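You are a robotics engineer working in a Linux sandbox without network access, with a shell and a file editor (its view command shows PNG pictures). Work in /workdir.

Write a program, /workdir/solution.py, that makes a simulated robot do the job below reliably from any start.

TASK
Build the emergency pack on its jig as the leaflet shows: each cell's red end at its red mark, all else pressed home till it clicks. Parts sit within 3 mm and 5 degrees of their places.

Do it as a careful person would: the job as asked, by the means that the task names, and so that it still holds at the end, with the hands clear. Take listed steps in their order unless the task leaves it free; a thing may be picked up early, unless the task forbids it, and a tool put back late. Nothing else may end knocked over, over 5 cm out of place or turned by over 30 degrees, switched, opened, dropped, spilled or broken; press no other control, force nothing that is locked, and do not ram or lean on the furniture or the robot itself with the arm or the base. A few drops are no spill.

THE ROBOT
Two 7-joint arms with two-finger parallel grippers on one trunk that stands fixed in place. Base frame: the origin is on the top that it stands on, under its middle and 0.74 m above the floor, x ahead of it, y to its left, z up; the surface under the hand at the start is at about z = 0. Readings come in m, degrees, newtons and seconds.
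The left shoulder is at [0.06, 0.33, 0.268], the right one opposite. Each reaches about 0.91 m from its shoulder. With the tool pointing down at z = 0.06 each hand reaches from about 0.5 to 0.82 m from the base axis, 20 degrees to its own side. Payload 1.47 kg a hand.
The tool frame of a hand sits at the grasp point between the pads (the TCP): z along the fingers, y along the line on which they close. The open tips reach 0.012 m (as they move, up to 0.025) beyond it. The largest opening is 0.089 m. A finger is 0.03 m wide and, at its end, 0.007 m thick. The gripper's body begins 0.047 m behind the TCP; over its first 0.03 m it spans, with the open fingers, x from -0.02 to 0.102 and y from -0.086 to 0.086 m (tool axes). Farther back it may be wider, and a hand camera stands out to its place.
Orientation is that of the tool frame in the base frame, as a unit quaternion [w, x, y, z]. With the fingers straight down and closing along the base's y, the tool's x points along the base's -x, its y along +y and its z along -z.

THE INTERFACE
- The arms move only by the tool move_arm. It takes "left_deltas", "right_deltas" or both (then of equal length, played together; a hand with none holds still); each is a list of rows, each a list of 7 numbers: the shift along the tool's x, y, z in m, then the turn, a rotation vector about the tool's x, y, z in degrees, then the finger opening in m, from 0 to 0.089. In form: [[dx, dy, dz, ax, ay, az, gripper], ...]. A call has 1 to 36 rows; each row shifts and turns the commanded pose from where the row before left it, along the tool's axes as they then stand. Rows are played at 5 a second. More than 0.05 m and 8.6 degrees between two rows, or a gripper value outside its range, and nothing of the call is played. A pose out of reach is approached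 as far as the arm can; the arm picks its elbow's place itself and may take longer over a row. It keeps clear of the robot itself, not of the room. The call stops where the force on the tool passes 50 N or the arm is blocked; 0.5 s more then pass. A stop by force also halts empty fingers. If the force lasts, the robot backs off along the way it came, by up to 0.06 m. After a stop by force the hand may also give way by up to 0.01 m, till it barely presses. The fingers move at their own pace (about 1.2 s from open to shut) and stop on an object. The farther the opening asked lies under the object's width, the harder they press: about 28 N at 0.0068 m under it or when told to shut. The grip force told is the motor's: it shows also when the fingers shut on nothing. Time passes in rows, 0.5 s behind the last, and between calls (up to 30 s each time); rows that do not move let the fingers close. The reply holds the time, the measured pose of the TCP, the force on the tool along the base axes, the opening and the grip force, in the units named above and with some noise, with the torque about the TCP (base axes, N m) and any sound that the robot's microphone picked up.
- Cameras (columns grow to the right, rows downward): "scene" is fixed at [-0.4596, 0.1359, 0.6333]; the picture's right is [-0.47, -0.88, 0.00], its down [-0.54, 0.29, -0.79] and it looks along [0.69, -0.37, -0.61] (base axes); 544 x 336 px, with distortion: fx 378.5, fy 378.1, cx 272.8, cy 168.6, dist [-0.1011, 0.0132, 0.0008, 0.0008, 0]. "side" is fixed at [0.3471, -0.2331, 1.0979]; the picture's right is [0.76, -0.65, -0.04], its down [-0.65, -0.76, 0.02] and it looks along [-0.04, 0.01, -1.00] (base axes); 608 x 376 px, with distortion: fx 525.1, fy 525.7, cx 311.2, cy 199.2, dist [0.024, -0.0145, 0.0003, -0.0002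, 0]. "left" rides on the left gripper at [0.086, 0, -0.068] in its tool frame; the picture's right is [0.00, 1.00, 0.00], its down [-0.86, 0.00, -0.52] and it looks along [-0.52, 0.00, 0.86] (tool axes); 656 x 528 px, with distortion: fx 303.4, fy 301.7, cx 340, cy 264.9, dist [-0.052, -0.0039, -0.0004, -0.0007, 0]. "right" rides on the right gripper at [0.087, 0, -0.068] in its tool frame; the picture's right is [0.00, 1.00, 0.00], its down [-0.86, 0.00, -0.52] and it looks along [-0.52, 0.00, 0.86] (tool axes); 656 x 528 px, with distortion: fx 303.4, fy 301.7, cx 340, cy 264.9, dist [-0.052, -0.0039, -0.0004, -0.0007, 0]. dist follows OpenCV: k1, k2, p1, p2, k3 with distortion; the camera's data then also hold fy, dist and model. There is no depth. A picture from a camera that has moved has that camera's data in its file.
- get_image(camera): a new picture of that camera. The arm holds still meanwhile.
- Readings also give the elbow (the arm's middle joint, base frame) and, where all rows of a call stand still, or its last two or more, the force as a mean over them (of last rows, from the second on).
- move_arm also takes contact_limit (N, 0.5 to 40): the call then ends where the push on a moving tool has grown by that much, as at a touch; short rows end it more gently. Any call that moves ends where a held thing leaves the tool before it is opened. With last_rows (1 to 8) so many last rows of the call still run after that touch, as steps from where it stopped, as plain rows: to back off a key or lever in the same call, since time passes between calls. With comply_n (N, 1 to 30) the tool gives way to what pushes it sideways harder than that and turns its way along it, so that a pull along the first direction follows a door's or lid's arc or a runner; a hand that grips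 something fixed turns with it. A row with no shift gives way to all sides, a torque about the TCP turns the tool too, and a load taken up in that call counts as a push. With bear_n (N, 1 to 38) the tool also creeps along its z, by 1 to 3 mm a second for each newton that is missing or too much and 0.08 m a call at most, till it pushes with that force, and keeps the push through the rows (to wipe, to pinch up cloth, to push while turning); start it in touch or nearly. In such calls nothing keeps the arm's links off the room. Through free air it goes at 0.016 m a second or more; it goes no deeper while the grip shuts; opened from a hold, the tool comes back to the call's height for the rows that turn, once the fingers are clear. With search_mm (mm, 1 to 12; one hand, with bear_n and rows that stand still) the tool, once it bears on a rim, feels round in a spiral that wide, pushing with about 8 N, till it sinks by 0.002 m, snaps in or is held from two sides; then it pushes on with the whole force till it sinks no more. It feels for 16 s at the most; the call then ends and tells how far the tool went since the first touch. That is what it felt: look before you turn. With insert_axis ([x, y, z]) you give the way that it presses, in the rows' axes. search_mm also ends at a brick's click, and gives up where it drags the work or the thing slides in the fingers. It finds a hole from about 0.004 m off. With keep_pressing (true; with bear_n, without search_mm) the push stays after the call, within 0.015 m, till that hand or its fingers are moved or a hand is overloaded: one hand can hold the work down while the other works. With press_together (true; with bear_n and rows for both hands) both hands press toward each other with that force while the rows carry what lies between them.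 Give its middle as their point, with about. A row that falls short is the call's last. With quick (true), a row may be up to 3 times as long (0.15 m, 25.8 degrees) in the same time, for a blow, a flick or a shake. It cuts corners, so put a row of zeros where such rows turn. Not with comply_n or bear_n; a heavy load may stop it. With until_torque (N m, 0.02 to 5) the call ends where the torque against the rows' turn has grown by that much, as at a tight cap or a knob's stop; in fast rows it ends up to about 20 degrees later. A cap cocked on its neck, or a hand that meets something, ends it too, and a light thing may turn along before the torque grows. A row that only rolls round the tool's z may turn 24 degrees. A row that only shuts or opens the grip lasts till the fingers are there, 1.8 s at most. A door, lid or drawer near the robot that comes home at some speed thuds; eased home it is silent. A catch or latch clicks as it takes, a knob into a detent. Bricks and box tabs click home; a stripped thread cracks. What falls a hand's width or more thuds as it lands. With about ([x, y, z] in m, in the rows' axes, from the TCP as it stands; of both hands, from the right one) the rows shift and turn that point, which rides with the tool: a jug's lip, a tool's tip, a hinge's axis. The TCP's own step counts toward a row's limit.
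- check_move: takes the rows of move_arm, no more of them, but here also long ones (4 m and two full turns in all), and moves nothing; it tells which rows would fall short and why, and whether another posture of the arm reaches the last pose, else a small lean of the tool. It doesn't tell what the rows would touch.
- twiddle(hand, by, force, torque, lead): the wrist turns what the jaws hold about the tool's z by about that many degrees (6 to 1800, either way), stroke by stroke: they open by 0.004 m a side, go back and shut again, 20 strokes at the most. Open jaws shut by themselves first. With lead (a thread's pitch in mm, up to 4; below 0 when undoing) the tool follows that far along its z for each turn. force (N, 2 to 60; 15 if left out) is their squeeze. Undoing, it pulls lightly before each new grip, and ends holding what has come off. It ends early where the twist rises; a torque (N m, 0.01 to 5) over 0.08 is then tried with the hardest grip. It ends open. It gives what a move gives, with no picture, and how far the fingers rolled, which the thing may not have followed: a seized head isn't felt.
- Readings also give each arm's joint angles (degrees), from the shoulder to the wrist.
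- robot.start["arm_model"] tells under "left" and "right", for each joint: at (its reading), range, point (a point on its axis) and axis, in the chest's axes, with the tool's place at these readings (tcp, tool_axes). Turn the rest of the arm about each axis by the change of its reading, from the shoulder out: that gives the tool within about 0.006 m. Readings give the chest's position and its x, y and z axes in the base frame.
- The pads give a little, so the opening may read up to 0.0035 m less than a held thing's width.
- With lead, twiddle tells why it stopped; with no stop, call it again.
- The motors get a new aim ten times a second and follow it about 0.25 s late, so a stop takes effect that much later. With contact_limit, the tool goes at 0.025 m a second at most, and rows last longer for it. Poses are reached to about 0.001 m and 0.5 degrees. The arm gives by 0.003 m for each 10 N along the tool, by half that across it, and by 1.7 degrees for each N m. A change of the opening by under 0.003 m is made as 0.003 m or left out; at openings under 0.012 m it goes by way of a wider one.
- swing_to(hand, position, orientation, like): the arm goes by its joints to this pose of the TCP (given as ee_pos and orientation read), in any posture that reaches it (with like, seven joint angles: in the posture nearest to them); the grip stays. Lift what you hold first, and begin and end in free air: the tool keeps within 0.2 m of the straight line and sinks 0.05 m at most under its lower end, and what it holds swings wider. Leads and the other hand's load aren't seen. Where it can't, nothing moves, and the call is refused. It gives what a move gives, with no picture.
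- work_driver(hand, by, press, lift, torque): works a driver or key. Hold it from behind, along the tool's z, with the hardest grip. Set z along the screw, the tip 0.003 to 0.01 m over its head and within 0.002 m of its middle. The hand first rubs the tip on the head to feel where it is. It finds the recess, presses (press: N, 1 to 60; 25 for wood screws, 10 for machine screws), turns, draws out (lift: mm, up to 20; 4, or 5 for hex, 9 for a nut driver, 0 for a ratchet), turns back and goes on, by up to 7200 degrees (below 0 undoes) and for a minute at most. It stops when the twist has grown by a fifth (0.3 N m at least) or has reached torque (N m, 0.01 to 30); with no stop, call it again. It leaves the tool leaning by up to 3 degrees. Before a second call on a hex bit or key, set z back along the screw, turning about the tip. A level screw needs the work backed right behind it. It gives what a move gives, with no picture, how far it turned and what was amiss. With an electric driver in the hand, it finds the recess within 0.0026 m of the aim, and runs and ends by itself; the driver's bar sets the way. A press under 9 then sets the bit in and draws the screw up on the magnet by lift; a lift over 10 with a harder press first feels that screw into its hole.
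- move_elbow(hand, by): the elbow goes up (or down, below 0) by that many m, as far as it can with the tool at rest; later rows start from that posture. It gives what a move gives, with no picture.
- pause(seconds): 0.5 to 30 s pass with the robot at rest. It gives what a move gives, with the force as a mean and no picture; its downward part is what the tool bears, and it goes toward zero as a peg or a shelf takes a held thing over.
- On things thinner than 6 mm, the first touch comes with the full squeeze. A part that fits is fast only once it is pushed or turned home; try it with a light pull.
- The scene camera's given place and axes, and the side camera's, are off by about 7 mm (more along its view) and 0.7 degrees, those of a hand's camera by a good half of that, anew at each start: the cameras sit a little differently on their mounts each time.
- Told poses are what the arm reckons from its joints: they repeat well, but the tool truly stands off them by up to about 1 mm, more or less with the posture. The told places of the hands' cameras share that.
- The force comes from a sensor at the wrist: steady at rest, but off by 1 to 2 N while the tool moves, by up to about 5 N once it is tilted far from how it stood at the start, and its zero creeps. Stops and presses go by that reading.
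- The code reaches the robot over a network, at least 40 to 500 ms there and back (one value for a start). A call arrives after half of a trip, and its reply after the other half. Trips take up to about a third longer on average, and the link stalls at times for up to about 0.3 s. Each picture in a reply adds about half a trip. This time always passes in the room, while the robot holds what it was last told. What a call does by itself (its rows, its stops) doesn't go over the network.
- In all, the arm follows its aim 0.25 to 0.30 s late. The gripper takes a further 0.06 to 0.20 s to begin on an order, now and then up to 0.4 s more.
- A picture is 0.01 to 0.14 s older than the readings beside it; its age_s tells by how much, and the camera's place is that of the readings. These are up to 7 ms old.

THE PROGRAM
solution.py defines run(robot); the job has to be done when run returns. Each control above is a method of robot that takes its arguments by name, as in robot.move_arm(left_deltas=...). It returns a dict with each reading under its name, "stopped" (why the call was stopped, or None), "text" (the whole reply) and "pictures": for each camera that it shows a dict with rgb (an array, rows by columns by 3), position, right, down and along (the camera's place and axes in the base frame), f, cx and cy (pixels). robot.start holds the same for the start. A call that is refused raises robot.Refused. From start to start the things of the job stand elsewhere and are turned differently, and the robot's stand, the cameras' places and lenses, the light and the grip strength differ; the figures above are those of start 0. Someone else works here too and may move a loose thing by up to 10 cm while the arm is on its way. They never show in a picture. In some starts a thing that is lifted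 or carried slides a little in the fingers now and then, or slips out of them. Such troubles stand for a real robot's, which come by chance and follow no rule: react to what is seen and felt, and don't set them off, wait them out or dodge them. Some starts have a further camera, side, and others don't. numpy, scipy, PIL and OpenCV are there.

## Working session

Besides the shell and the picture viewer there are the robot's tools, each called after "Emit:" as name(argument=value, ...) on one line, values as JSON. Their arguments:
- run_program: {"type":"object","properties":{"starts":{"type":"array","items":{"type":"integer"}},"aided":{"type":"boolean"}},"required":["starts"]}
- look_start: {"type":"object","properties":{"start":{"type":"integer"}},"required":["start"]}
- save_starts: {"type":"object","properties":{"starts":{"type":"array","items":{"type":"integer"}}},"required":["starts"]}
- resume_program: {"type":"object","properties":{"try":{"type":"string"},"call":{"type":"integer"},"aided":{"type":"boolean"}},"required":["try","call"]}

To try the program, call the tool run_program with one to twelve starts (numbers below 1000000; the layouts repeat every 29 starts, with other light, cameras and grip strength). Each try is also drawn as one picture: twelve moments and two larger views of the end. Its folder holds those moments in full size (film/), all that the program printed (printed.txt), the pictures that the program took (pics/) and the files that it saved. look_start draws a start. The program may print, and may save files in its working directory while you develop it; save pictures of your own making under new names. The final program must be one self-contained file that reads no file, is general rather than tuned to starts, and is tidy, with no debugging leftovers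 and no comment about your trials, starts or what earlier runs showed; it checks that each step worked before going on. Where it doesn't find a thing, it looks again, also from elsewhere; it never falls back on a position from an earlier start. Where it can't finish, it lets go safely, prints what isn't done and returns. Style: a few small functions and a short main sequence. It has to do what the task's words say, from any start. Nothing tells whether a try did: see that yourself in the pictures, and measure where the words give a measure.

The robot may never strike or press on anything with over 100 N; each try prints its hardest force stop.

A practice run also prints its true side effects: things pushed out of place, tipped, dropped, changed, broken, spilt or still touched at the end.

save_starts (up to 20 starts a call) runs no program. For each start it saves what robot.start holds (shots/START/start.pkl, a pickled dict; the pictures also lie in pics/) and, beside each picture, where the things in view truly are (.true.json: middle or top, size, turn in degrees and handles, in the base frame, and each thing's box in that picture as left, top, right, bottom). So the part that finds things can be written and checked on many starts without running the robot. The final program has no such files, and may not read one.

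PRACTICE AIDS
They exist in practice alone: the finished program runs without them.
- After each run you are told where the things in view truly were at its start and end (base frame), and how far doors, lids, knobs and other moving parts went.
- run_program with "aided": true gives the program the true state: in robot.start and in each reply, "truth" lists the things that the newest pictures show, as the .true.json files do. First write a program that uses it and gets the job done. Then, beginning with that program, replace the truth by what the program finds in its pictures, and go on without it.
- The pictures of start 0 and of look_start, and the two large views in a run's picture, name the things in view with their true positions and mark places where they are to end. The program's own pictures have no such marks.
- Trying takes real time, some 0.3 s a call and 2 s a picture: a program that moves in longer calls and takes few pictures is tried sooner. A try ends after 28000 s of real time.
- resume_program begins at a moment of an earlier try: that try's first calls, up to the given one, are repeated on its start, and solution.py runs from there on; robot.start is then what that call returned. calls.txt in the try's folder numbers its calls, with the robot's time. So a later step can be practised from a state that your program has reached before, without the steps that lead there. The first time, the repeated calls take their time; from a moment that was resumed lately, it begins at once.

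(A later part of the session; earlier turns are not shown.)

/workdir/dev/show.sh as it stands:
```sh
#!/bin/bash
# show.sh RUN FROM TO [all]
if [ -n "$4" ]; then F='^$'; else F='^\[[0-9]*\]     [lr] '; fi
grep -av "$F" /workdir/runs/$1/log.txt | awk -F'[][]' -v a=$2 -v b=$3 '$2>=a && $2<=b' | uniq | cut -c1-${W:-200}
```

Emit:
run_program(starts=[174,175,177,178,179,180], aided=true)

```text
start 174: the program ran to its end; ended at 1199 s after 657 calls; force stops 1, the hardest at 50 N; side effects: none; picture: runs/042_start174/film.png
truly, at the start (base frame, m): white pack case middle [0.169, -0.284, 0.008], turned -46.0 degrees; charger board middle [0.075, 0.118, 0.01], turned 161.0 degrees; yellow cell middle [0.409, -0.403, 0.015], turned -41.0 degrees; yellow cell middle [0.446, -0.435, 0.015], turned -41.0 degrees; yellow cell middle [0.482, -0.466, 0.015], turned -41.0 degrees; blue relay middle [0.221, -0.012, 0.009], turned 63.0 degrees; red fuse middle [0.251, -0.249, 0.006], turned 12.0 degrees; orange mains terminal middle [0.376, -0.135, 0.007], turned -110.0 degrees; green lamp terminal middle [0.1, -0.075, 0.007], turned 166.0 degrees; cord grip middle [0.225, 0.069, 0.006], turned -20.0 degrees; cord grip middle [0.152, -0.149, 0.006], turned -43.0 degrees; long pack lid middle [0.392, -0.512, 0.015], turned -51.0 degrees; grey terminal cover middle [0.6, -0.438, 0.015], turned 86.0 degrees; red test button middle [0.554, -0.366, 0.007], turned -3.0 degrees; green charge lens middle [0.623, -0.261, 0.007], turned -151.0 degrees; emergency pack leaflet middle [0.495, 0.058, 0.133], turned -44.0 degrees
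truly, at the end (base frame, m): white pack case middle [0.322, -0.183, 0.018], turned -41.0 degrees; charger board middle [0.29, -0.156, 0.026], turned -41.0 degrees; yellow cell middle [0.348, -0.205, 0.026], turned -41.0 degrees; yellow cell middle [0.374, -0.227, 0.025], turned 139.0 degrees; yellow cell middle [0.399, -0.249, 0.025], turned -41.0 degrees; blue relay middle [0.293, -0.145, 0.027], turned -41.0 degrees; red fuse middle [0.278, -0.162, 0.026], turned -40.0 degrees; orange mains terminal middle [0.266, -0.12, 0.026], turned 139.0 degrees; cord grip middle [0.245, -0.101, 0.023], turned 139.0 degrees; cord grip middle [0.23, -0.119, 0.023], turned -41.0 degrees; long pack lid middle [0.346, -0.204, 0.029], turned -41.0 degrees; grey terminal cover middle [0.248, -0.119, 0.029], turned -41.0 degrees; red test button middle [0.293, -0.158, 0.047], turned 82.0 degrees; green charge lens middle [0.319, -0.181, 0.047], turned -90.0 degrees; emergency pack leaflet middle [0.495, 0.058, 0.133], turned -44.0 degrees
The pack is built.
calls 656 t 1199.2 cpu 76

start 175: the program ran to its end; ended at 1087 s after 546 calls; force stops 1, the hardest at 50 N; side effects: none; picture: runs/042_start175/film.png
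truly, at the start (base frame, m): white pack case middle [0.216, -0.002, 0.008], turned -87.0 degrees; charger board middle [0.492, 0.316, 0.01], turned 175.0 degrees; yellow cell middle [0.211, -0.189, 0.015], turned -88.0 degrees; yellow cell middle [0.212, -0.237, 0.015], turned -88.0 degrees; yellow cell middle [0.213, -0.285, 0.015], turned -88.0 degrees; blue relay middle [0.092, -0.018, 0.009], turned 75.0 degrees; red fuse middle [0.295, 0.448, 0.006], turned -99.0 degrees; orange mains terminal middle [0.424, 0.16, 0.007], turned 138.0 degrees; green lamp terminal middle [0.39, 0.236, 0.007], turned 140.0 degrees; cord grip middle [0.153, 0.02, 0.006], turned 38.0 degrees; cord grip middle [0.271, 0.364, 0.006], turned -113.0 degrees; long pack lid middle [0.386, -0.256, 0.015], turned 84.0 degrees; grey terminal cover middle [0.286, -0.361, 0.015], turned -109.0 degrees; red test button middle [0.425, -0.053, 0.007], turned 97.0 degrees; green charge lens middle [0.436, 0.014, 0.007], turned -84.0 degrees; emergency pack leaflet middle [0.617, 0.02, 0.133], turned -90.0 degrees
truly, at the end (base frame, m): white pack case middle [0.315, 0.024, 0.018], turned -88.0 degrees; charger board middle [0.313, 0.066, 0.026], turned -88.0 degrees; yellow cell middle [0.211, -0.189, 0.015], turned -88.0 degrees; yellow cell middle [0.212, -0.237, 0.015], turned -88.0 degrees; yellow cell middle [0.213, -0.285, 0.015], turned -88.0 degrees; blue relay middle [0.092, -0.018, 0.009], turned 75.0 degrees; red fuse middle [0.295, 0.448, 0.006], turned -99.0 degrees; orange mains terminal middle [0.424, 0.16, 0.007], turned 138.0 degrees; green lamp terminal middle [0.39, 0.236, 0.007], turned 140.0 degrees; cord grip middle [0.153, 0.02, 0.006], turned 38.0 degrees; cord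 grip middle [0.271, 0.364, 0.006], turned -113.0 degrees; long pack lid middle [0.386, -0.256, 0.015], turned 84.0 degrees; grey terminal cover middle [0.286, -0.361, 0.015], turned -109.0 degrees; red test button middle [0.425, -0.053, 0.007], turned 97.0 degrees; green charge lens middle [0.436, 0.014, 0.007], turned -84.0 degrees
Trying again: no fuse was found.
Trying again: no fuse was found.
Trying again: no fuse was found.
Stopped: no fuse was found. Not fitted: fuse, relay, green terminal, orange terminal, cord grip, cord grip, cell, cell, cell, lid, cover, lens, button
calls 546 t 1086.5 cpu 181

start 177: the program ran to its end; ended at 1182 s after 708 calls; force stops 0; side effects: none; picture: runs/042_start177/film.png
truly, at the start (base frame, m): white pack case middle [0.177, 0.117, 0.008], turned 69.0 degrees; charger board middle [0.416, 0.45, 0.01], turned 7.0 degrees; yellow cell middle [0.238, -0.056, 0.015], turned -86.0 degrees; yellow cell middle [0.241, -0.104, 0.015], turned -86.0 degrees; yellow cell middle [0.244, -0.152, 0.015], turned -86.0 degrees; blue relay middle [0.404, 0.118, 0.009], turned 93.0 degrees; red fuse middle [0.369, 0.564, 0.006], turned 70.0 degrees; orange mains terminal middle [0.293, 0.372, 0.007], turned -55.0 degrees; green lamp terminal middle [0.055, 0.22, 0.007], turned 22.0 degrees; cord grip middle [0.178, 0.359, 0.006], turned -149.0 degrees; cord grip middle [0.398, 0.252, 0.006], turned -166.0 degrees; long pack lid middle [0.485, -0.169, 0.015], turned 13.0 degrees; grey terminal cover middle [0.113, -0.159, 0.015], turned 179.0 degrees; red test button middle [0.361, -0.033, 0.007], turned -64.0 degrees; green charge lens middle [0.46, 0.212, 0.007], turned -24.0 degrees; emergency pack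 leaflet middle [0.624, 0.2, 0.133], turned -85.0 degrees
truly, at the end (base frame, m): white pack case middle [0.332, 0.162, 0.018], turned -86.0 degrees; charger board middle [0.33, 0.204, 0.026], turned -86.0 degrees; yellow cell middle [0.335, 0.128, 0.025], turned -86.0 degrees; yellow cell middle [0.337, 0.094, 0.025], turned 94.0 degrees; yellow cell middle [0.34, 0.06, 0.025], turned -86.0 degrees; blue relay middle [0.34, 0.21, 0.027], turned 94.0 degrees; red fuse middle [0.316, 0.208, 0.026], turned 94.0 degrees; orange mains terminal middle [0.338, 0.247, 0.026], turned -87.0 degrees; green lamp terminal middle [0.316, 0.245, 0.026], turned 93.0 degrees; cord grip middle [0.313, 0.272, 0.023], turned 94.0 degrees; long pack lid middle [0.334, 0.13, 0.029], turned -86.0 degrees; grey terminal cover middle [0.326, 0.26, 0.029], turned -86.0 degrees; red test button middle [0.33, 0.2, 0.047], turned -1.0 degrees; green charge lens middle [0.332, 0.165, 0.047], turned -153.0 degrees
Trying again: the case is no longer where it was seen.
Trying again: the right arm has no free way.
The pack is built.
calls 706 t 1181.6 cpu 126

start 178: the program ran to its end; ended at 1187 s after 683 calls; force stops 0; side effects: none; picture: runs/042_start178/film.png
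truly, at the start (base frame, m): white pack case middle [0.162, 0.033, 0.008], turned 77.0 degrees; charger board middle [0.328, 0.341, 0.01], turned 97.0 degrees; yellow cell middle [0.259, -0.146, 0.015], turned -83.0 degrees; yellow cell middle [0.265, -0.194, 0.015], turned -83.0 degrees; yellow cell middle [0.271, -0.242, 0.015], turned -83.0 degrees; blue relay middle [0.168, 0.285, 0.009], turned -170.0 degrees; red fuse middle [0.216, 0.349, 0.006], turned -163.0 degrees; orange mains terminal middle [0.463, 0.184, 0.007], turned -84.0 degrees; green lamp terminal middle [0.473, -0.002, 0.007], turned 145.0 degrees; cord grip middle [0.368, 0.479, 0.006], turned -179.0 degrees; cord grip middle [0.206, 0.21, 0.006], turned 113.0 degrees; long pack lid middle [0.493, -0.309, 0.015], turned 110.0 degrees; grey terminal cover middle [0.319, -0.35, 0.015], turned -34.0 degrees; red test button middle [0.44, -0.146, 0.007], turned -101.0 degrees; green charge lens middle [0.406, -0.179, 0.007], turned -109.0 degrees; emergency pack leaflet middle [0.647, 0.03, 0.133], turned -77.0 degrees
truly, at the end (base frame, m): white pack case middle [0.343, 0.075, 0.018], turned -83.0 degrees; charger board middle [0.338, 0.116, 0.026], turned -83.0 degrees; yellow cell middle [0.352, 0.007, 0.025], turned 97.0 degrees; yellow cell middle [0.356, -0.026, 0.026], turned -83.0 degrees; yellow cell middle [0.348, 0.042, 0.025], turned -83.0 degrees; blue relay middle [0.348, 0.122, 0.027], turned -83.0 degrees; red fuse middle [0.325, 0.12, 0.026], turned -83.0 degrees; orange mains terminal middle [0.344, 0.159, 0.026], turned 98.0 degrees; green lamp terminal middle [0.322, 0.156, 0.026], turned 98.0 degrees; cord grip middle [0.342, 0.186, 0.023], turned 97.0 degrees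; cord grip middle [0.319, 0.184, 0.023], turned 97.0 degrees; long pack lid middle [0.347, 0.043, 0.029], turned -83.0 degrees; grey terminal cover middle [0.332, 0.172, 0.029], turned -83.0 degrees; red test button middle [0.339, 0.113, 0.047], turned -142.0 degrees; green charge lens middle [0.343, 0.078, 0.047], turned -149.0 degrees
Trying again: the case is no longer where it was seen.
The pack is built.
calls 680 t 1187.0 cpu 99

start 179: the program ran to its end; ended at 1035 s after 630 calls; force stops 0; side effects: none; picture: runs/042_start179/film.png
truly, at the start (base frame, m): white pack case middle [0.189, 0.111, 0.008], turned -106.0 degrees; charger board middle [0.416, 0.473, 0.01], turned 70.0 degrees; yellow cell middle [0.209, -0.113, 0.015], turned -93.0 degrees; yellow cell middle [0.207, -0.161, 0.015], turned -93.0 degrees; yellow cell middle [0.204, -0.209, 0.015], turned -93.0 degrees; blue relay middle [0.193, 0.475, 0.009], turned 123.0 degrees; red fuse middle [0.175, 0.421, 0.006], turned 153.0 degrees; orange mains terminal middle [0.254, 0.41, 0.007], turned -36.0 degrees; green lamp terminal middle [0.478, 0.087, 0.007], turned -170.0 degrees; cord grip middle [0.451, 0.355, 0.006], turned 161.0 degrees; cord grip middle [0.401, 0.322, 0.006], turned 131.0 degrees; long pack lid middle [0.481, -0.241, 0.015], turned -82.0 degrees; grey terminal cover middle [0.258, -0.326, 0.015], turned -27.0 degrees; red test button middle [0.405, 0.074, 0.007], turned -110.0 degrees; green charge lens middle [0.412, -0.067, 0.007], turned -102.0 degrees; emergency pack leaflet middle [0.609, 0.092, 0.133], turned -93.0 degrees
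truly, at the end (base frame, m): white pack case middle [0.33, 0.091, 0.018], turned -93.0 degrees; charger board middle [0.332, 0.134, 0.026], turned -93.0 degrees; yellow cell middle [0.326, -0.011, 0.025], turned -93.0 degrees; yellow cell middle [0.326, 0.023, 0.026], turned 87.0 degrees; yellow cell middle [0.329, 0.057, 0.026], turned -93.0 degrees; blue relay middle [0.343, 0.138, 0.027], turned 87.0 degrees; red fuse middle [0.319, 0.139, 0.026], turned 87.0 degrees; orange mains terminal middle [0.345, 0.175, 0.026], turned 87.0 degrees; green lamp terminal middle [0.323, 0.176, 0.026], turned 87.0 degrees; cord grip middle [0.347, 0.201, 0.023], turned 88.0 degrees; cord grip middle [0.324, 0.203, 0.023], turned 87.0 degrees; long pack lid middle [0.328, 0.059, 0.029], turned -93.0 degrees; grey terminal cover middle [0.335, 0.189, 0.029], turned -93.0 degrees; red test button middle [0.332, 0.129, 0.047], turned 133.0 degrees; green charge lens middle [0.329, 0.095, 0.047], turned 60.0 degrees
The pack is built.
calls 625 t 1035.1 cpu 70

start 180: the program ran to its end; ended at 1150 s after 653 calls; force stops 0; side effects: none; picture: runs/042_start180/film.png
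truly, at the start (base frame, m): white pack case middle [0.091, 0.163, 0.008], turned -179.0 degrees; charger board middle [0.391, 0.428, 0.01], turned 109.0 degrees; yellow cell middle [0.239, -0.167, 0.015], turned -87.0 degrees; yellow cell middle [0.242, -0.215, 0.015], turned -87.0 degrees; yellow cell middle [0.245, -0.263, 0.015], turned -87.0 degrees; blue relay middle [0.139, 0.429, 0.009], turned -168.0 degrees; red fuse middle [0.424, 0.135, 0.006], turned -21.0 degrees; orange mains terminal middle [0.274, 0.248, 0.007], turned -63.0 degrees; green lamp terminal middle [0.073, 0.226, 0.007], turned -64.0 degrees; cord grip middle [0.408, 0.258, 0.006], turned -126.0 degrees; cord grip middle [0.401, 0.304, 0.006], turned 105.0 degrees; long pack lid middle [0.37, -0.253, 0.015], turned -105.0 degrees; grey terminal cover middle [0.498, -0.271, 0.015], turned 132.0 degrees; red test button middle [0.169, -0.089, 0.007], turned -118.0 degrees; green charge lens middle [0.441, -0.099, 0.007], turned -82.0 degrees; emergency pack leaflet middle [0.611, 0.071, 0.133], turned -98.0 degrees
truly, at the end (base frame, m): white pack case middle [0.336, 0.049, 0.018], turned -87.0 degrees; charger board middle [0.333, 0.09, 0.026], turned -87.0 degrees; yellow cell middle [0.343, -0.053, 0.026], turned -87.0 degrees; yellow cell middle [0.339, 0.015, 0.025], turned -87.0 degrees; yellow cell middle [0.34, -0.019, 0.025], turned 93.0 degrees; blue relay middle [0.344, 0.096, 0.027], turned 93.0 degrees; red fuse middle [0.32, 0.094, 0.026], turned 93.0 degrees; orange mains terminal middle [0.342, 0.133, 0.026], turned 93.0 degrees; cord grip middle [0.318, 0.159, 0.023], turned -87.0 degrees; cord grip middle [0.342, 0.16, 0.023], turned 94.0 degrees; long pack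 lid middle [0.338, 0.017, 0.029], turned -87.0 degrees; grey terminal cover middle [0.331, 0.146, 0.029], turned -87.0 degrees; red test button middle [0.334, 0.087, 0.047], turned 144.0 degrees; green charge lens middle [0.336, 0.051, 0.048], turned -147.0 degrees
The pack is built.
calls 650 t 1149.5 cpu 72
```

```bash
cd /workdir; grep -a "STATE\|FAILURE\|stopped" runs/042_start175/log.txt | cut -c1-220 | head -60; wc -l src/*
```

```text
[47] STATE 0 case t 87.7 cpu 11.76
[64]     r 15 [ 0.02 -0.04 14.6 ] {'contact_limit': 3} z 37.38 e [-0.2 -0.  -2.5] F [-0.2 -0.3 -0.7] w 52.4 27.6 stopped in row 15 (right hand): touch
[74]     r 17 [ 0.   0.  16.6] {'contact_limit': 3} z 49.78 e [ 0.2  0.5 -4.3] F [ 0.1 -0.5  0. ] w 0.0 22.1 stopped in row 15 (right hand): touch
[78] STATE 1 board t 140.5 cpu 13.63
[98]     l 12 [ 0.04 -0.07 11.5 ] {'contact_limit': 3} z 48.57 e [-0.   0.4 -2.3] F [0.6 0.1 0.3] w 20.0 27.7 stopped in row 12 (left hand): touch
[108]     l 14 [-0.   0.  13.5] {'contact_limit': 3} z 59.16 e [ 0.   0.3 -4.9] F [-0.3  0.2  2. ] w 0.0 22.8 stopped in row 12 (left hand): touch
[109]     l 8 [0.  0.  0.4] {'bear_n': 20} z 59.26 e [-1.2  1.2 -0.5] F [-0.2  0.4  1.5] w 0.0 22.2 stopped in row 3 (left hand): the force on the tool passed its limit at 50 N (the readings are from after the stop); the
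[112] STATE 2 fuse t 196.8 cpu 15.86
[230] FAILURE 1 no fuse was found
[341] FAILURE 2 no fuse was found
[459] FAILURE 3 no fuse was found
    85 src/a_geom.py
   103 src/b1_shape.py
   218 src/b2_see.py
   141 src/b3_parts.py
   213 src/b4_find.py
   166 src/c_kin.py
   248 src/d_arm.py
   371 src/e_bench.py
   130 src/f_plan.py
   318 src/g_work.py
  1993 total
```

```bash
cd /workdir; cat src/e_bench.py
```

```text
# ---------------------------------------------------------------- the bench

BENCH = np.array([.64, .43])  # half sizes; the jig is in the middle, partitions stand beyond its +x and +y
SQUARE = .01


def viewpoints(target, distance, pitches):
    """Tool poses all round a target that have it in the free middle of the hand camera's picture."""
    aim = np.array([.0865, 0, -.068]) + distance * np.array([-.36, 0, .93])
    return np.array([shift(*target) @ down(yaw, pitch) @ shift(*-aim) for yaw in range(0, 360, 20) for pitch in pitches])


def sameness(sights, target, pictures):
    """A cost for directions from a target that are like those of earlier pictures."""
    return sum(3 * (sights @ (picture.eye - target) / np.linalg.norm(picture.eye - target)) ** 4 for picture in pictures)


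class Bench:
    """What is known of the bench: the jig, the leaflet, the parts, and which squares have been seen, and seen bare."""

    def __init__(self, robot):
        self.robot, self.clicked = robot, False
        self.arms = [Arm(robot, name, self) for name in ('left', 'right')]
        self.stand = stand_blocks([arm.chain.foot for arm in self.arms])
        self.jig = self.leaflet = None
        self.loose, self.seated, self.failures, self.misses = [], [], 0, 0
        self.grid = np.stack(np.meshgrid(*[np.arange(SQUARE / 2 - half, half, SQUARE) for half in BENCH], [0]), -1)[:, :, 0]
        self.seen, self.bare = np.zeros((2, *self.grid.shape[:2]), bool)

    @property
    def things(self):
        return [self.jig, *self.seated, *self.loose]

    @property
    def wanted(self):
        return [kind for kind in KINDS if any(kind is step.kind for step in STEPS[len(self.seated):])]

    def parent(self, step):
        return next(thing for thing in (self.jig, *self.seated) if thing.kind is step.parent)

    def seat(self, step):
        return self.parent(step).pose @ step.seat

    @property
    def squares(self):
        return moved(self.jig.pose, self.grid)

    def under(self, blocks, margin):
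        """Which squares lie within a margin of these obstacles."""
        return clearance(balls_at(self.squares), blocks).reshape(self.bare.shape) < margin

    def footprint(self, thing):
        """The squares that become bare when a thing is taken away; a cell leaves its rack behind."""
        return self.under([] if thing.kind is CELL else [thing.block()], .015)

    @property
    def tall(self):
        """What stands up from the bench: the robot's stand and the leaflet with its prop."""
        if self.leaflet is None:
            return self.stand
        sheet, foot = self.leaflet.pose, self.leaflet.pose @ inverse(LEAN)
        return self.stand + [block(sheet @ shift(0, .153, -.038), (.215, .153, .035)),
                             block(sheet @ shift(0, .19, -.035), (.21, .115, .035), .012),
                             block(foot @ shift(0, .155, .09), (.21, .04, .09), .012)]

    @property
    def fixed(self):
        """The tall things, the berth that the robot keeps round the feet of its arms, and the partitions."""
        berths = [block(shift(*arm.chain.foot) @ shift(.019, 0, .061), (0, 0, 0), .065) for arm in self.arms]
        return self.tall + berths + [block(self.jig.pose @ shift(*side * (BENCH + 2 + out), low + 2), (2, 2, 2))
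                                     for side in np.eye(2) for out, low in ((.005, -1), (-.01, .08))]

    def over(self, tool, height):
        """Where a tool pose is approached from: higher up in the plane of the pads, and back from a foot near by."""
        outward = min((moved(tool, (0, 0, .02))[:2] - arm.chain.foot for arm in self.arms), key=np.linalg.norm)
        level = np.cross(tool[:3, 1], (0, 0, 1))
        back = level * np.sign(level[:2] @ outward) * (np.linalg.norm(outward) < .115)
        return shift(*np.cross(level, tool[:3, 1]) * height + back * abs(height) / 2) @ tool

    def dress(self, picture, taker=None):
        """Tells a picture what is in view, and hides the robot, the leaflet and the room in it."""
        if taker:
            tool = inverse(taker.mount @ taker.correction)
            picture.riders = {Thing(hand_kind(round(taker.width / MM)), taker.pose): tool}
            if taker.load:
                picture.riders[taker.load] = tool @ taker.held
        picture.scene = [self.leaflet, self.jig, *self.seated] if self.leaflet else []
        blocks = [*self.tall]
        for arm in self.arms:
            links = arm.balls(arm.q, arm.opening)[1][0]
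            blocks += [block(shift(*b[:3]), (0, 0, 0), b[3]) for b in links] if arm is taker else arm.blocks(arm.q)

        def covered(rays):
            mask = blocked(picture.eye, rays, blocks) | (rays[:, 2] > -.1)
            for thing, local in picture.riders.items():
                mask |= thing.kind.shape.hit(local, rays @ picture.camera[:3, :3])[1] >= 0
            return mask

        def beyond(rays, height, margin):
            points = picture.eye + rays * (height - picture.eye[2]) / np.minimum(rays[:, 2:], -.1)
            return (abs(moved(inverse(self.jig.pose), points)[:, :2]) > BENCH + margin).any(1)

        picture.hide(covered)
        if self.leaflet:
            picture.hide(lambda rays: beyond(rays, .025, .01))
            picture.hide(lambda rays: beyond(rays, 0, -.01), CELL.shape.colours)

    def find_jig(self):
        """Finds the jig, and the leaflet behind it, which tells the jig's ends apart."""
        shots = self.robot.start['pictures']
        for attempt in range(5):
            pictures = [Picture(data) for data in shots.values()]
            for name, picture in zip(shots, pictures):
                self.dress(picture, next((arm for arm in self.arms if arm.name == name), None))
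            jigs = [jig for picture in pictures for jig in candidates(picture, JIG, [])]
            votes = {jig: sum(other.score for other in jigs if gap(jig.pose, other.pose)[0] < .04) for jig in jigs}
            if max(votes.values(), default=0) > .9:
                self.jig = max(jigs, key=lambda jig: votes[jig] + jig.score - .2 * jig.distance)
                if self.find_leaflet(pictures):
                    return
            for arm in self.arms:
                arm.line(raised(arm.pose, .02) @ turn(z=-35 * np.sign(arm.q[6]) * arm.chain.sense), contact_limit=8)
            shots = {name: self.robot.get_image(camera=name)['pictures'][name] for name in shots}
        raise Trouble('the jig and the leaflet were not found')

    def find_leaflet(self, pictures):
        sheet = np.random.default_rng(0).uniform((-.26, -.05, 0), (.26, .355, 0), (400, 3))
        on_it = np.where((abs(sheet - LEAFLET.shape.middle) < LEAFLET.shape.size / 2)[:, :2].all(1), 1, -1)
        paper = np.zeros(len(COLOURS))
        paper[[CODE['grey'], CODE['bench'], CODE['wall']]] = .5, -1, -1

        def rate(poses):
            points = (poses @ LEAN)[:, None, :3, 3] + sheet @ (poses @ LEAN)[:, :3, :3].transpose(0, 2, 1)
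            return sum(paper[picture.colour_at(picture.project(points))] @ on_it for picture in pictures) / len(sheet)

        behind = planar(*np.meshgrid(np.arange(-.2, .21, .03), np.arange(.05, .28, .025), (-8, 0, 8)))
        sides = [self.jig.pose, self.jig.pose @ turn(z=180)]
        (pose, score), side = max(((climb(rate, side @ behind, .02, 5), side) for side in sides), key=lambda s: s[0][1])
        log('leaflet', score, [float(round(climb(rate, side @ behind, .02)[1], 2)) for side in sides])  #dev
        if score > .5:
            leaflet = Thing(LEAFLET, pose @ LEAN)
            leaflet.pose = settle(leaflet, pictures, (8, 5), (5, 5, 0, 0, 0, 2))[0]
            self.jig.pose, self.leaflet = side, leaflet
        return self.leaflet is not None

    def make_room(self):
        """Folds each arm into a posture, turned away from the work, in which it waits."""
        for arm in self.arms:
            q = np.radians([(yaw, shoulder, 0, elbow, 0, 180 - shoulder - elbow, 0) for yaw in range(-90, 86, 5)
                            for shoulder, elbow in ((-22, 108), (-22, 90), (-8, 75))])
            hands = arm.chain.forward(q)[0][:, :2, 3]
            work, mate = (np.linalg.norm(hands - spot, axis=1) for spot in (self.jig.pose[:2, 3], arm.other.chain.foot))
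            worth = np.minimum(work, .55) + np.minimum(mate, .8) - .05 * abs(q[:, 0] - q[work.argmin(), 0]) + .1 * q[:, 3]
            arm.rest = q[np.argmax(worth + 50 * arm.room(q, self.fixed, OPEN))]
        with contextlib.suppress(Trouble):
            self.arms[1].park()
        for arm in self.arms:
            arm.park()

    def look(self, target, distance, arms=None, pitches=(25, 0, -20), wish=lambda sights: 0):
        """Takes a hand camera to where it sees the target; wish is the cost of each direction from the target."""
        for farther, leans in (((1, 1.35), pitches), ((1, 1.5, 2.2), (40, 20, -10, -35, -50, -60))):
            poses = np.concatenate([viewpoints(target, distance * factor, leans) for factor in farther])
            for arm, posture in self.best_views(target, poses, distance, arms or self.arms, wish)[:4]:
                with contextlib.suppress(Trouble):
                    arm.prepare_grip(OPEN)
                    arm.swing(posture)
                    return arm, arm.picture()
        raise Trouble('no camera can get a view of the place')

    def best_views(self, target, poses, distance, arms, wish):
        """The arms and postures that take these tool poses with a free sight of the target, the best first."""
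        sights = poses[:, :3, :3] @ self.arms[0].mount[:3, 3] + poses[:, :3, 3] - target
        lines = target + sights[:, None] * np.linspace(.1, 1, 10)[:, None]
        hidden = clearance(np.concatenate([lines, 0 * lines[..., :1]], 2), self.tall) < 0
        lengths = np.linalg.norm(sights, axis=1)
        options = []
        for arm in arms:
            q, cost = arm.costs(poses, OPEN, self.things, margin=.01)
            cost += wish(sights / lengths[:, None]) + 3 * (lengths / distance - 1) + 9 * hidden
            cost += .12 * abs(q - arm.q).max(1)
            options += [(c, arm, posture) for c, posture in zip(cost, q) if c < 9]
        return [option[1:] for option in sorted(options, key=lambda option: option[0])]

    def views_of_jig(self):
        """Pictures from all round the jig, each with the arm that took it, its pose and its posture."""
        for arm in self.arms:
            for along, way, pitch in ((-.09, 90, -10), (.09, 90, 20), (.03, 180, 0), (0, 270, 20), (-.03, 0, 10)):
                side = self.jig.pose[:3, :3] @ turn(z=way)[:3, 0]
                with contextlib.suppress(Trouble):
                    picture = self.look(moved(self.jig.pose, (along, 0, 0)), .23, [arm], (pitch, 0, 35),
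                                        lambda sights: 2 - 4 * sights @ side)[1]
                    yield picture, arm, arm.pose, arm.q

    def fit_arms(self, views):
        """Finds the jig's exact place and the errors of the joints and the hand cameras; returns how well they fit."""
        rough, taken = self.jig.pose, {arm: [view[0] for view in views if view[1] is arm] for _, arm, _, _ in views}

        def assume(x):
            self.jig.pose = rough @ nudge(x)
            for arm, own in zip(self.arms, x[6:].reshape(2, -1)):
                arm.correction, arm.errors = nudge(own), np.radians(own[6:])
            for picture, arm, pose, q in views:
                picture.camera = arm.true(pose, q) @ arm.mount @ arm.correction
            return ([inverse(view[0].camera) @ self.jig.pose for view in views]
                    + [inverse(arm.mount @ arm.correction) for arm in taken])

        x, support = adjust([(view[0], self.jig) for view in views] + [(blend(taken[arm]), FINGERS) for arm in taken],
                            assume, (5, 5, 0, 0, 0, 2, *2 * (3, 3, 6, .35, .35, .35, *7 * [.03])), (16, 10, 5, 3, 2, 2))
        assume(x)
        log('calibrated', x[:6], x[6:19], x[19:], support)  #dev
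        return support

    def calibrate(self):
        """Checks the arms and their cameras against the jig, and takes in what else those pictures show."""
        views = list(self.views_of_jig())
        pictures = [view[0] for view in views]
        if len(pictures) < 3:
            raise Trouble('the hand cameras could not get round the jig')
        self.jig.pose = settle(self.jig, pictures, (40, 30, 20), (20, 20, 0, 0, 0, 4))[0]
        if self.fit_arms(views) < .4:
            raise Trouble('the cameras could not be checked against the jig')
        pose, support = settle(self.leaflet, pictures, (30, 20, 10, 4), (15, 15, 0, 0, 0, 4))
        log('leaflet', inverse(self.leaflet.pose @ inverse(LEAN)) @ pose[:, 3] * 1e3, support)  #dev
        if support > .25:
            self.leaflet.pose = pose
        for picture in pictures:
            self.update(picture)

    def update(self, picture):
        """Takes in the loose parts that a picture shows, and forgets those that it shows to be gone."""
        squares = self.squares
        colours = picture.colour_at(picture.project(squares))
        near = np.linalg.norm(squares - picture.eye, axis=2) < .5
        self.seen |= near & (colours != CODE['hidden'])
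        self.bare |= near & (colours == CODE['bench'])
        for thing in list(self.loose):
            colours = picture.colour_at(picture.project(moved(thing.pose, thing.kind.shape.skin[0])))
            if np.mean(colours == CODE['bench']) > .7 and np.linalg.norm(thing.middle - picture.eye) < .4:
                self.loose.remove(thing)
        for thing in detect(picture, self.wanted, [self.jig, *self.seated]):
            rivals = [other for other in self.loose if overlap(thing, other)]
            if thing.merit > .2 and all(thing.merit > other.merit for other in rivals):
                self.loose = [other for other in self.loose if other not in rivals] + [thing]
        log_things(self)  #dev

    def explore(self, near):
        """Looks at a stretch of the bench near a point that has not been seen yet, if there is one."""
        squares = self.squares
        feet = np.min([np.linalg.norm(squares[..., :2] - arm.chain.foot, axis=2) for arm in self.arms], 0)
        unseen = ~self.seen & (feet < .9) & ~self.under(self.tall, .015) & (abs(self.grid[..., :2]) < BENCH - .02).all(2)
        unseen &= ~self.under([block(self.leaflet.pose @ inverse(LEAN) @ shift(y=.5), (.23, .45, 1))], 0)
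        worth = cv2.blur(unseen.astype(float), (21, 21)) * unseen
        if worth.max() < .02:
            return False
        target = squares[np.unravel_index(np.argmax(worth * np.exp(-np.linalg.norm(squares - near, axis=2) / .15)), feet.shape)]
        self.seen |= np.linalg.norm(squares - target, axis=2) < .04
        with contextlib.suppress(Trouble):
            self.update(self.look(target, .3, pitches=(10, -5, -20))[1])
        return True

    def openness(self, spots, points, thing):
        """How far the points, taken to each of the spots, stay from anything but bare bench and this thing."""
        free = self.bare | self.footprint(thing)
        free &= ~self.under([other.block() for other in self.things if other is not thing] + self.tall, .006)
        distance = (cv2.distanceTransform(np.pad(free, 1).astype(np.uint8), cv2.DIST_L2, 5) - .5) * SQUARE
        local = inverse(self.jig.pose) @ spots
        places = points @ local[:, :2, :3].transpose(0, 2, 1) + local[:, None, :2, 3]
        return sample(distance, (places + BENCH) / SQUARE + .5).min(1)

    def suspects(self, kind):
        """The loose things that may be of a kind, the likeliest first; small ones are easily mistaken from afar."""
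        return sorted((thing for thing in self.loose if thing.kind is kind or kind.small and thing.kind.small
                       and not thing.sure and FAMILY[thing.kind.mark] == FAMILY[kind.mark]),
                      key=lambda thing: -thing.score - (thing.kind is kind) - thing.sure - 3 * thing.stray)

    def survey(self):
        """Looks over the bench until there is something for each step."""
        for _ in range(10):
            alikes = [(kind.small and FAMILY[kind.mark]) or kind.name for kind, _, _ in STEPS]
            found = [(t.kind.small and FAMILY[t.kind.mark]) or t.kind.name for t in self.loose if t.score > .65]
            if all(found.count(key) >= alikes.count(key) for key in alikes) or not self.explore(self.jig.middle):
                return

    def close_look(self, thing):
        """A picture of a thing from near by; of a small one aslant, so that its sides show."""
        others = [other.block() for other in self.things if other is not thing]

        def wish(sights):
            screened = clearance(balls_at(thing.middle + .015 * sights), others) < .012
            return thing.kind.small * (5 * np.maximum(0, sights[:, 2] - .7) + 2 * screened)

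        return self.look(thing.middle, .09 + .4 * thing.kind.shape.size.max(), pitches=(25, 5, -20), wish=wish)[1]

    def examine(self, thing):
        """Looks closely at a thing until it is clear what it is and how it lies; None if it is not there."""
        expected, picture = thing, self.close_look(thing)
        self.update(picture)
        near = [other for other in self.suspects(thing.kind) if np.linalg.norm(other.middle - thing.middle) < .02]
        if not near:
            return None
        thing, pictures = near[0], [picture]
        if thing.kind.small:
            kinds = [kind for kind in self.wanted if kind.small and FAMILY[kind.mark] == FAMILY[thing.kind.mark]]
            while True:
                best, second, *_ = guesses = identify(kinds, pictures, thing.middle, expected)
                log_guesses(guesses)  #dev
                if best.score > second.score + .15 or len(pictures) == 3:
                    break
                bottoms = -np.array([best.pose[:3, 2], second.pose[:3, 2]])
                pictures.append(self.look(best.middle, .1, wish=lambda sights: (
                    3 - 4 * (sights @ bottoms.T).max(1) + sameness(sights, best.middle, pictures)))[1])
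            thing.kind, thing.pose, thing.lead = best.kind, best.pose, min(.2, best.score - second.score)
        thing.sure = True
        return thing

    def look_round(self, place, distance):
        """Three pictures of a place from different sides."""
        pictures = []
        for _ in range(3):
            pictures.append(self.look(place, distance, wish=lambda sights: sameness(sights, place, pictures))[1])
        return pictures

    def rummage(self, step, place):
        """Looks for a part near a place, however it may lie; returns it if it is astray on or against other things."""
        for second in (False, True):
            pictures = self.look_round(place, .14 + .3 * step.kind.shape.size.max())
            for picture in pictures:
                picture.scene += [other for other in self.loose if other.score > .7]
            thing = locate(step.kind, pictures, self.seat(step))
            if thing is None:
                for picture in pictures:
                    self.update(picture)
                return None
            others = [other.block() for other in (self.leaflet, *self.things) if other.score > .6]
            thing.stray = (clearance(balls_at(moved(thing.pose, step.kind.shape.frame())), others).min() < 8 * MM
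                           or thing.corners[:, 2].min() > 5 * MM or not step.kind.small and thing.pose[2, 2] < .995)
            if second or not thing.stray or np.linalg.norm((thing.middle - place)[:2]) < .035:
                self.loose.append(thing)
                return thing if thing.stray else None
            place = thing.middle

    def follow_up(self, step, suspect, thorough):
        """The part that a suspect turns out to be, or None."""
        self.loose.remove(suspect)
        with contextlib.suppress(Trouble):
            thing = None if suspect.stray or thorough else self.examine(suspect)
            if thing is None and (suspect.stray or suspect.score > .8 and suspect.kind is step.kind):
                return self.rummage(step, suspect.middle)
            return thing
        return None

    def find(self, step):
        """The loose part for a step, freshly examined."""
        last, rounds = self.jig.middle, 0
        for looks in range(40):
            thing = next(iter(self.suspects(step.kind)), None)
            if thing:
                last = last if looks else thing.middle
                thing = self.follow_up(step, thing, not looks and self.failures % 4 == 3)
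            elif not rounds or not self.explore(last):
                if rounds == 2:
                    break
                thing = self.rummage(step, self.jig.middle) if rounds else None
                self.seen[:], rounds = False, rounds + 1
            if thing and thing.kind is step.kind:
                return thing
        self.misses += 1
        raise (Trouble if self.misses < 4 else Failure)(f'no {step.kind.name} was found')
```

```bash
cd /workdir; W=260 dev/show.sh 042_start175 100 160 all | head -120
```

```text
[100]     l 8 [ 0.  -0.   0.4] {'bear_n': 2} z 49.26 e [ 0.9 -2.  -1.2] F [ 0.6 -2.6  3. ] w 20.0 28.3 
[101] hold [ 0.05 -0.04 -0.43] [ 0.   -0.   -0.04] 0.81
[101] engaged [-0.58  1.35  1.9 ]
[102]     l 1 [0. 0. 0.]  z 46.96 e [ 1.7 -0.8  2.3] F [ 0.2  0.3 -0.3] w 30.0 0.1 
[103]     l 1 [-2.61  2.76 -2.54]  z 50.27 e [ 0.1  0.  -0.8] F [ 0.2  0.  -0.2] w 30.0 0.0 
[104]     l 3 [ -0.33   0.   -36.  ]  z 86.46 e [-0.  0. -1.] F [-0.1 -0.3 -0.2] w 30.0 0.0 
[105]     l 1 [0. 0. 0.]  z 86.16 e [ 0.1  0.1 -0.7] F [-0.1 -0.3 -0.2] w 0.0 22.5 
[107]     l 5 [ 0.07 -0.17 16.56] {'contact_limit': 5} z 68.06 e [ 0.   0.6 -0.3] F [0.2 0.1 0. ] w 0.0 22.2 
[108]     l 14 [-0.   0.  13.5] {'contact_limit': 3} z 59.16 e [ 0.   0.3 -4.9] F [-0.3  0.2  2. ] w 0.0 22.8 stopped in row 12 (left hand): touch
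[108] top touch [ 0.01  0.26 -0.89]
[109]     l 8 [0.  0.  0.4] {'bear_n': 20} z 59.26 e [-1.2  1.2 -0.5] F [-0.2  0.4  1.5] w 0.0 22.2 stopped in row 3 (left hand): the force on the tool passed its limit at 50 N (the readings are from after the stop); the commanded pose is now the measured one
[109] top height 0.99
[110]     l 8 [ 0.  -0.   0.4] {'bear_n': 2} z 59.26 e [-0.4  0.3 -0.4] F [-0.3  0.7  2.9] w 0.0 22.1 
[111]     l 3 [ -0.18   0.   -36.  ]  z 94.86 e [-0.1 -0.5  0.4] F [ 0.1 -0.3 -0.4] w 0.0 22.7 
[112]     l 1 [0. 0. 0.]  z 94.56 e [ 0.2 -0.6  0.7] F [ 0.4 -0.3 -0.5] w 32.0 0.1 
[112] STATE 2 fuse t 196.8 cpu 15.86
[113]     l 1 [0. 0. 0.]  z 94.46 e [ 0.2 -0.6  0.8] F [ 0.3 -0.2 -0.6] w 88.8 0.0 
[116] things butt(426,-51,1.03)
[116] guess butt:1.88/1/0 butt:1.74/0/130 butt:1.64/0/-48 butt:1.52/0/-136
[120] guess butt:1.32/1/0 butt:1.23/0/114 butt:1.13/0/-67 butt:1.10/0/29
[123] guess butt:1.35/1/0 butt:1.21/0/-65 butt:1.19/0/-156 butt:1.10/0/140
[128] things butt(298,447,0.95)
[128] guess butt:1.16/0/-8 butt:1.00/0/172 butt:0.98/0/83 fuse:0.95/0/-156
[130] things cell(212,-189,0.86)
[132] things cell(213,-238,0.95) cell(214,-286,0.92) cell(211,-190,0.92) lid(387,-258,0.84) cord(219,-304,0.56)
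[134] things 
[139] things cell(210,-189,0.89)
[143] things 
[146] things 
[148] things 
[154] things 
```

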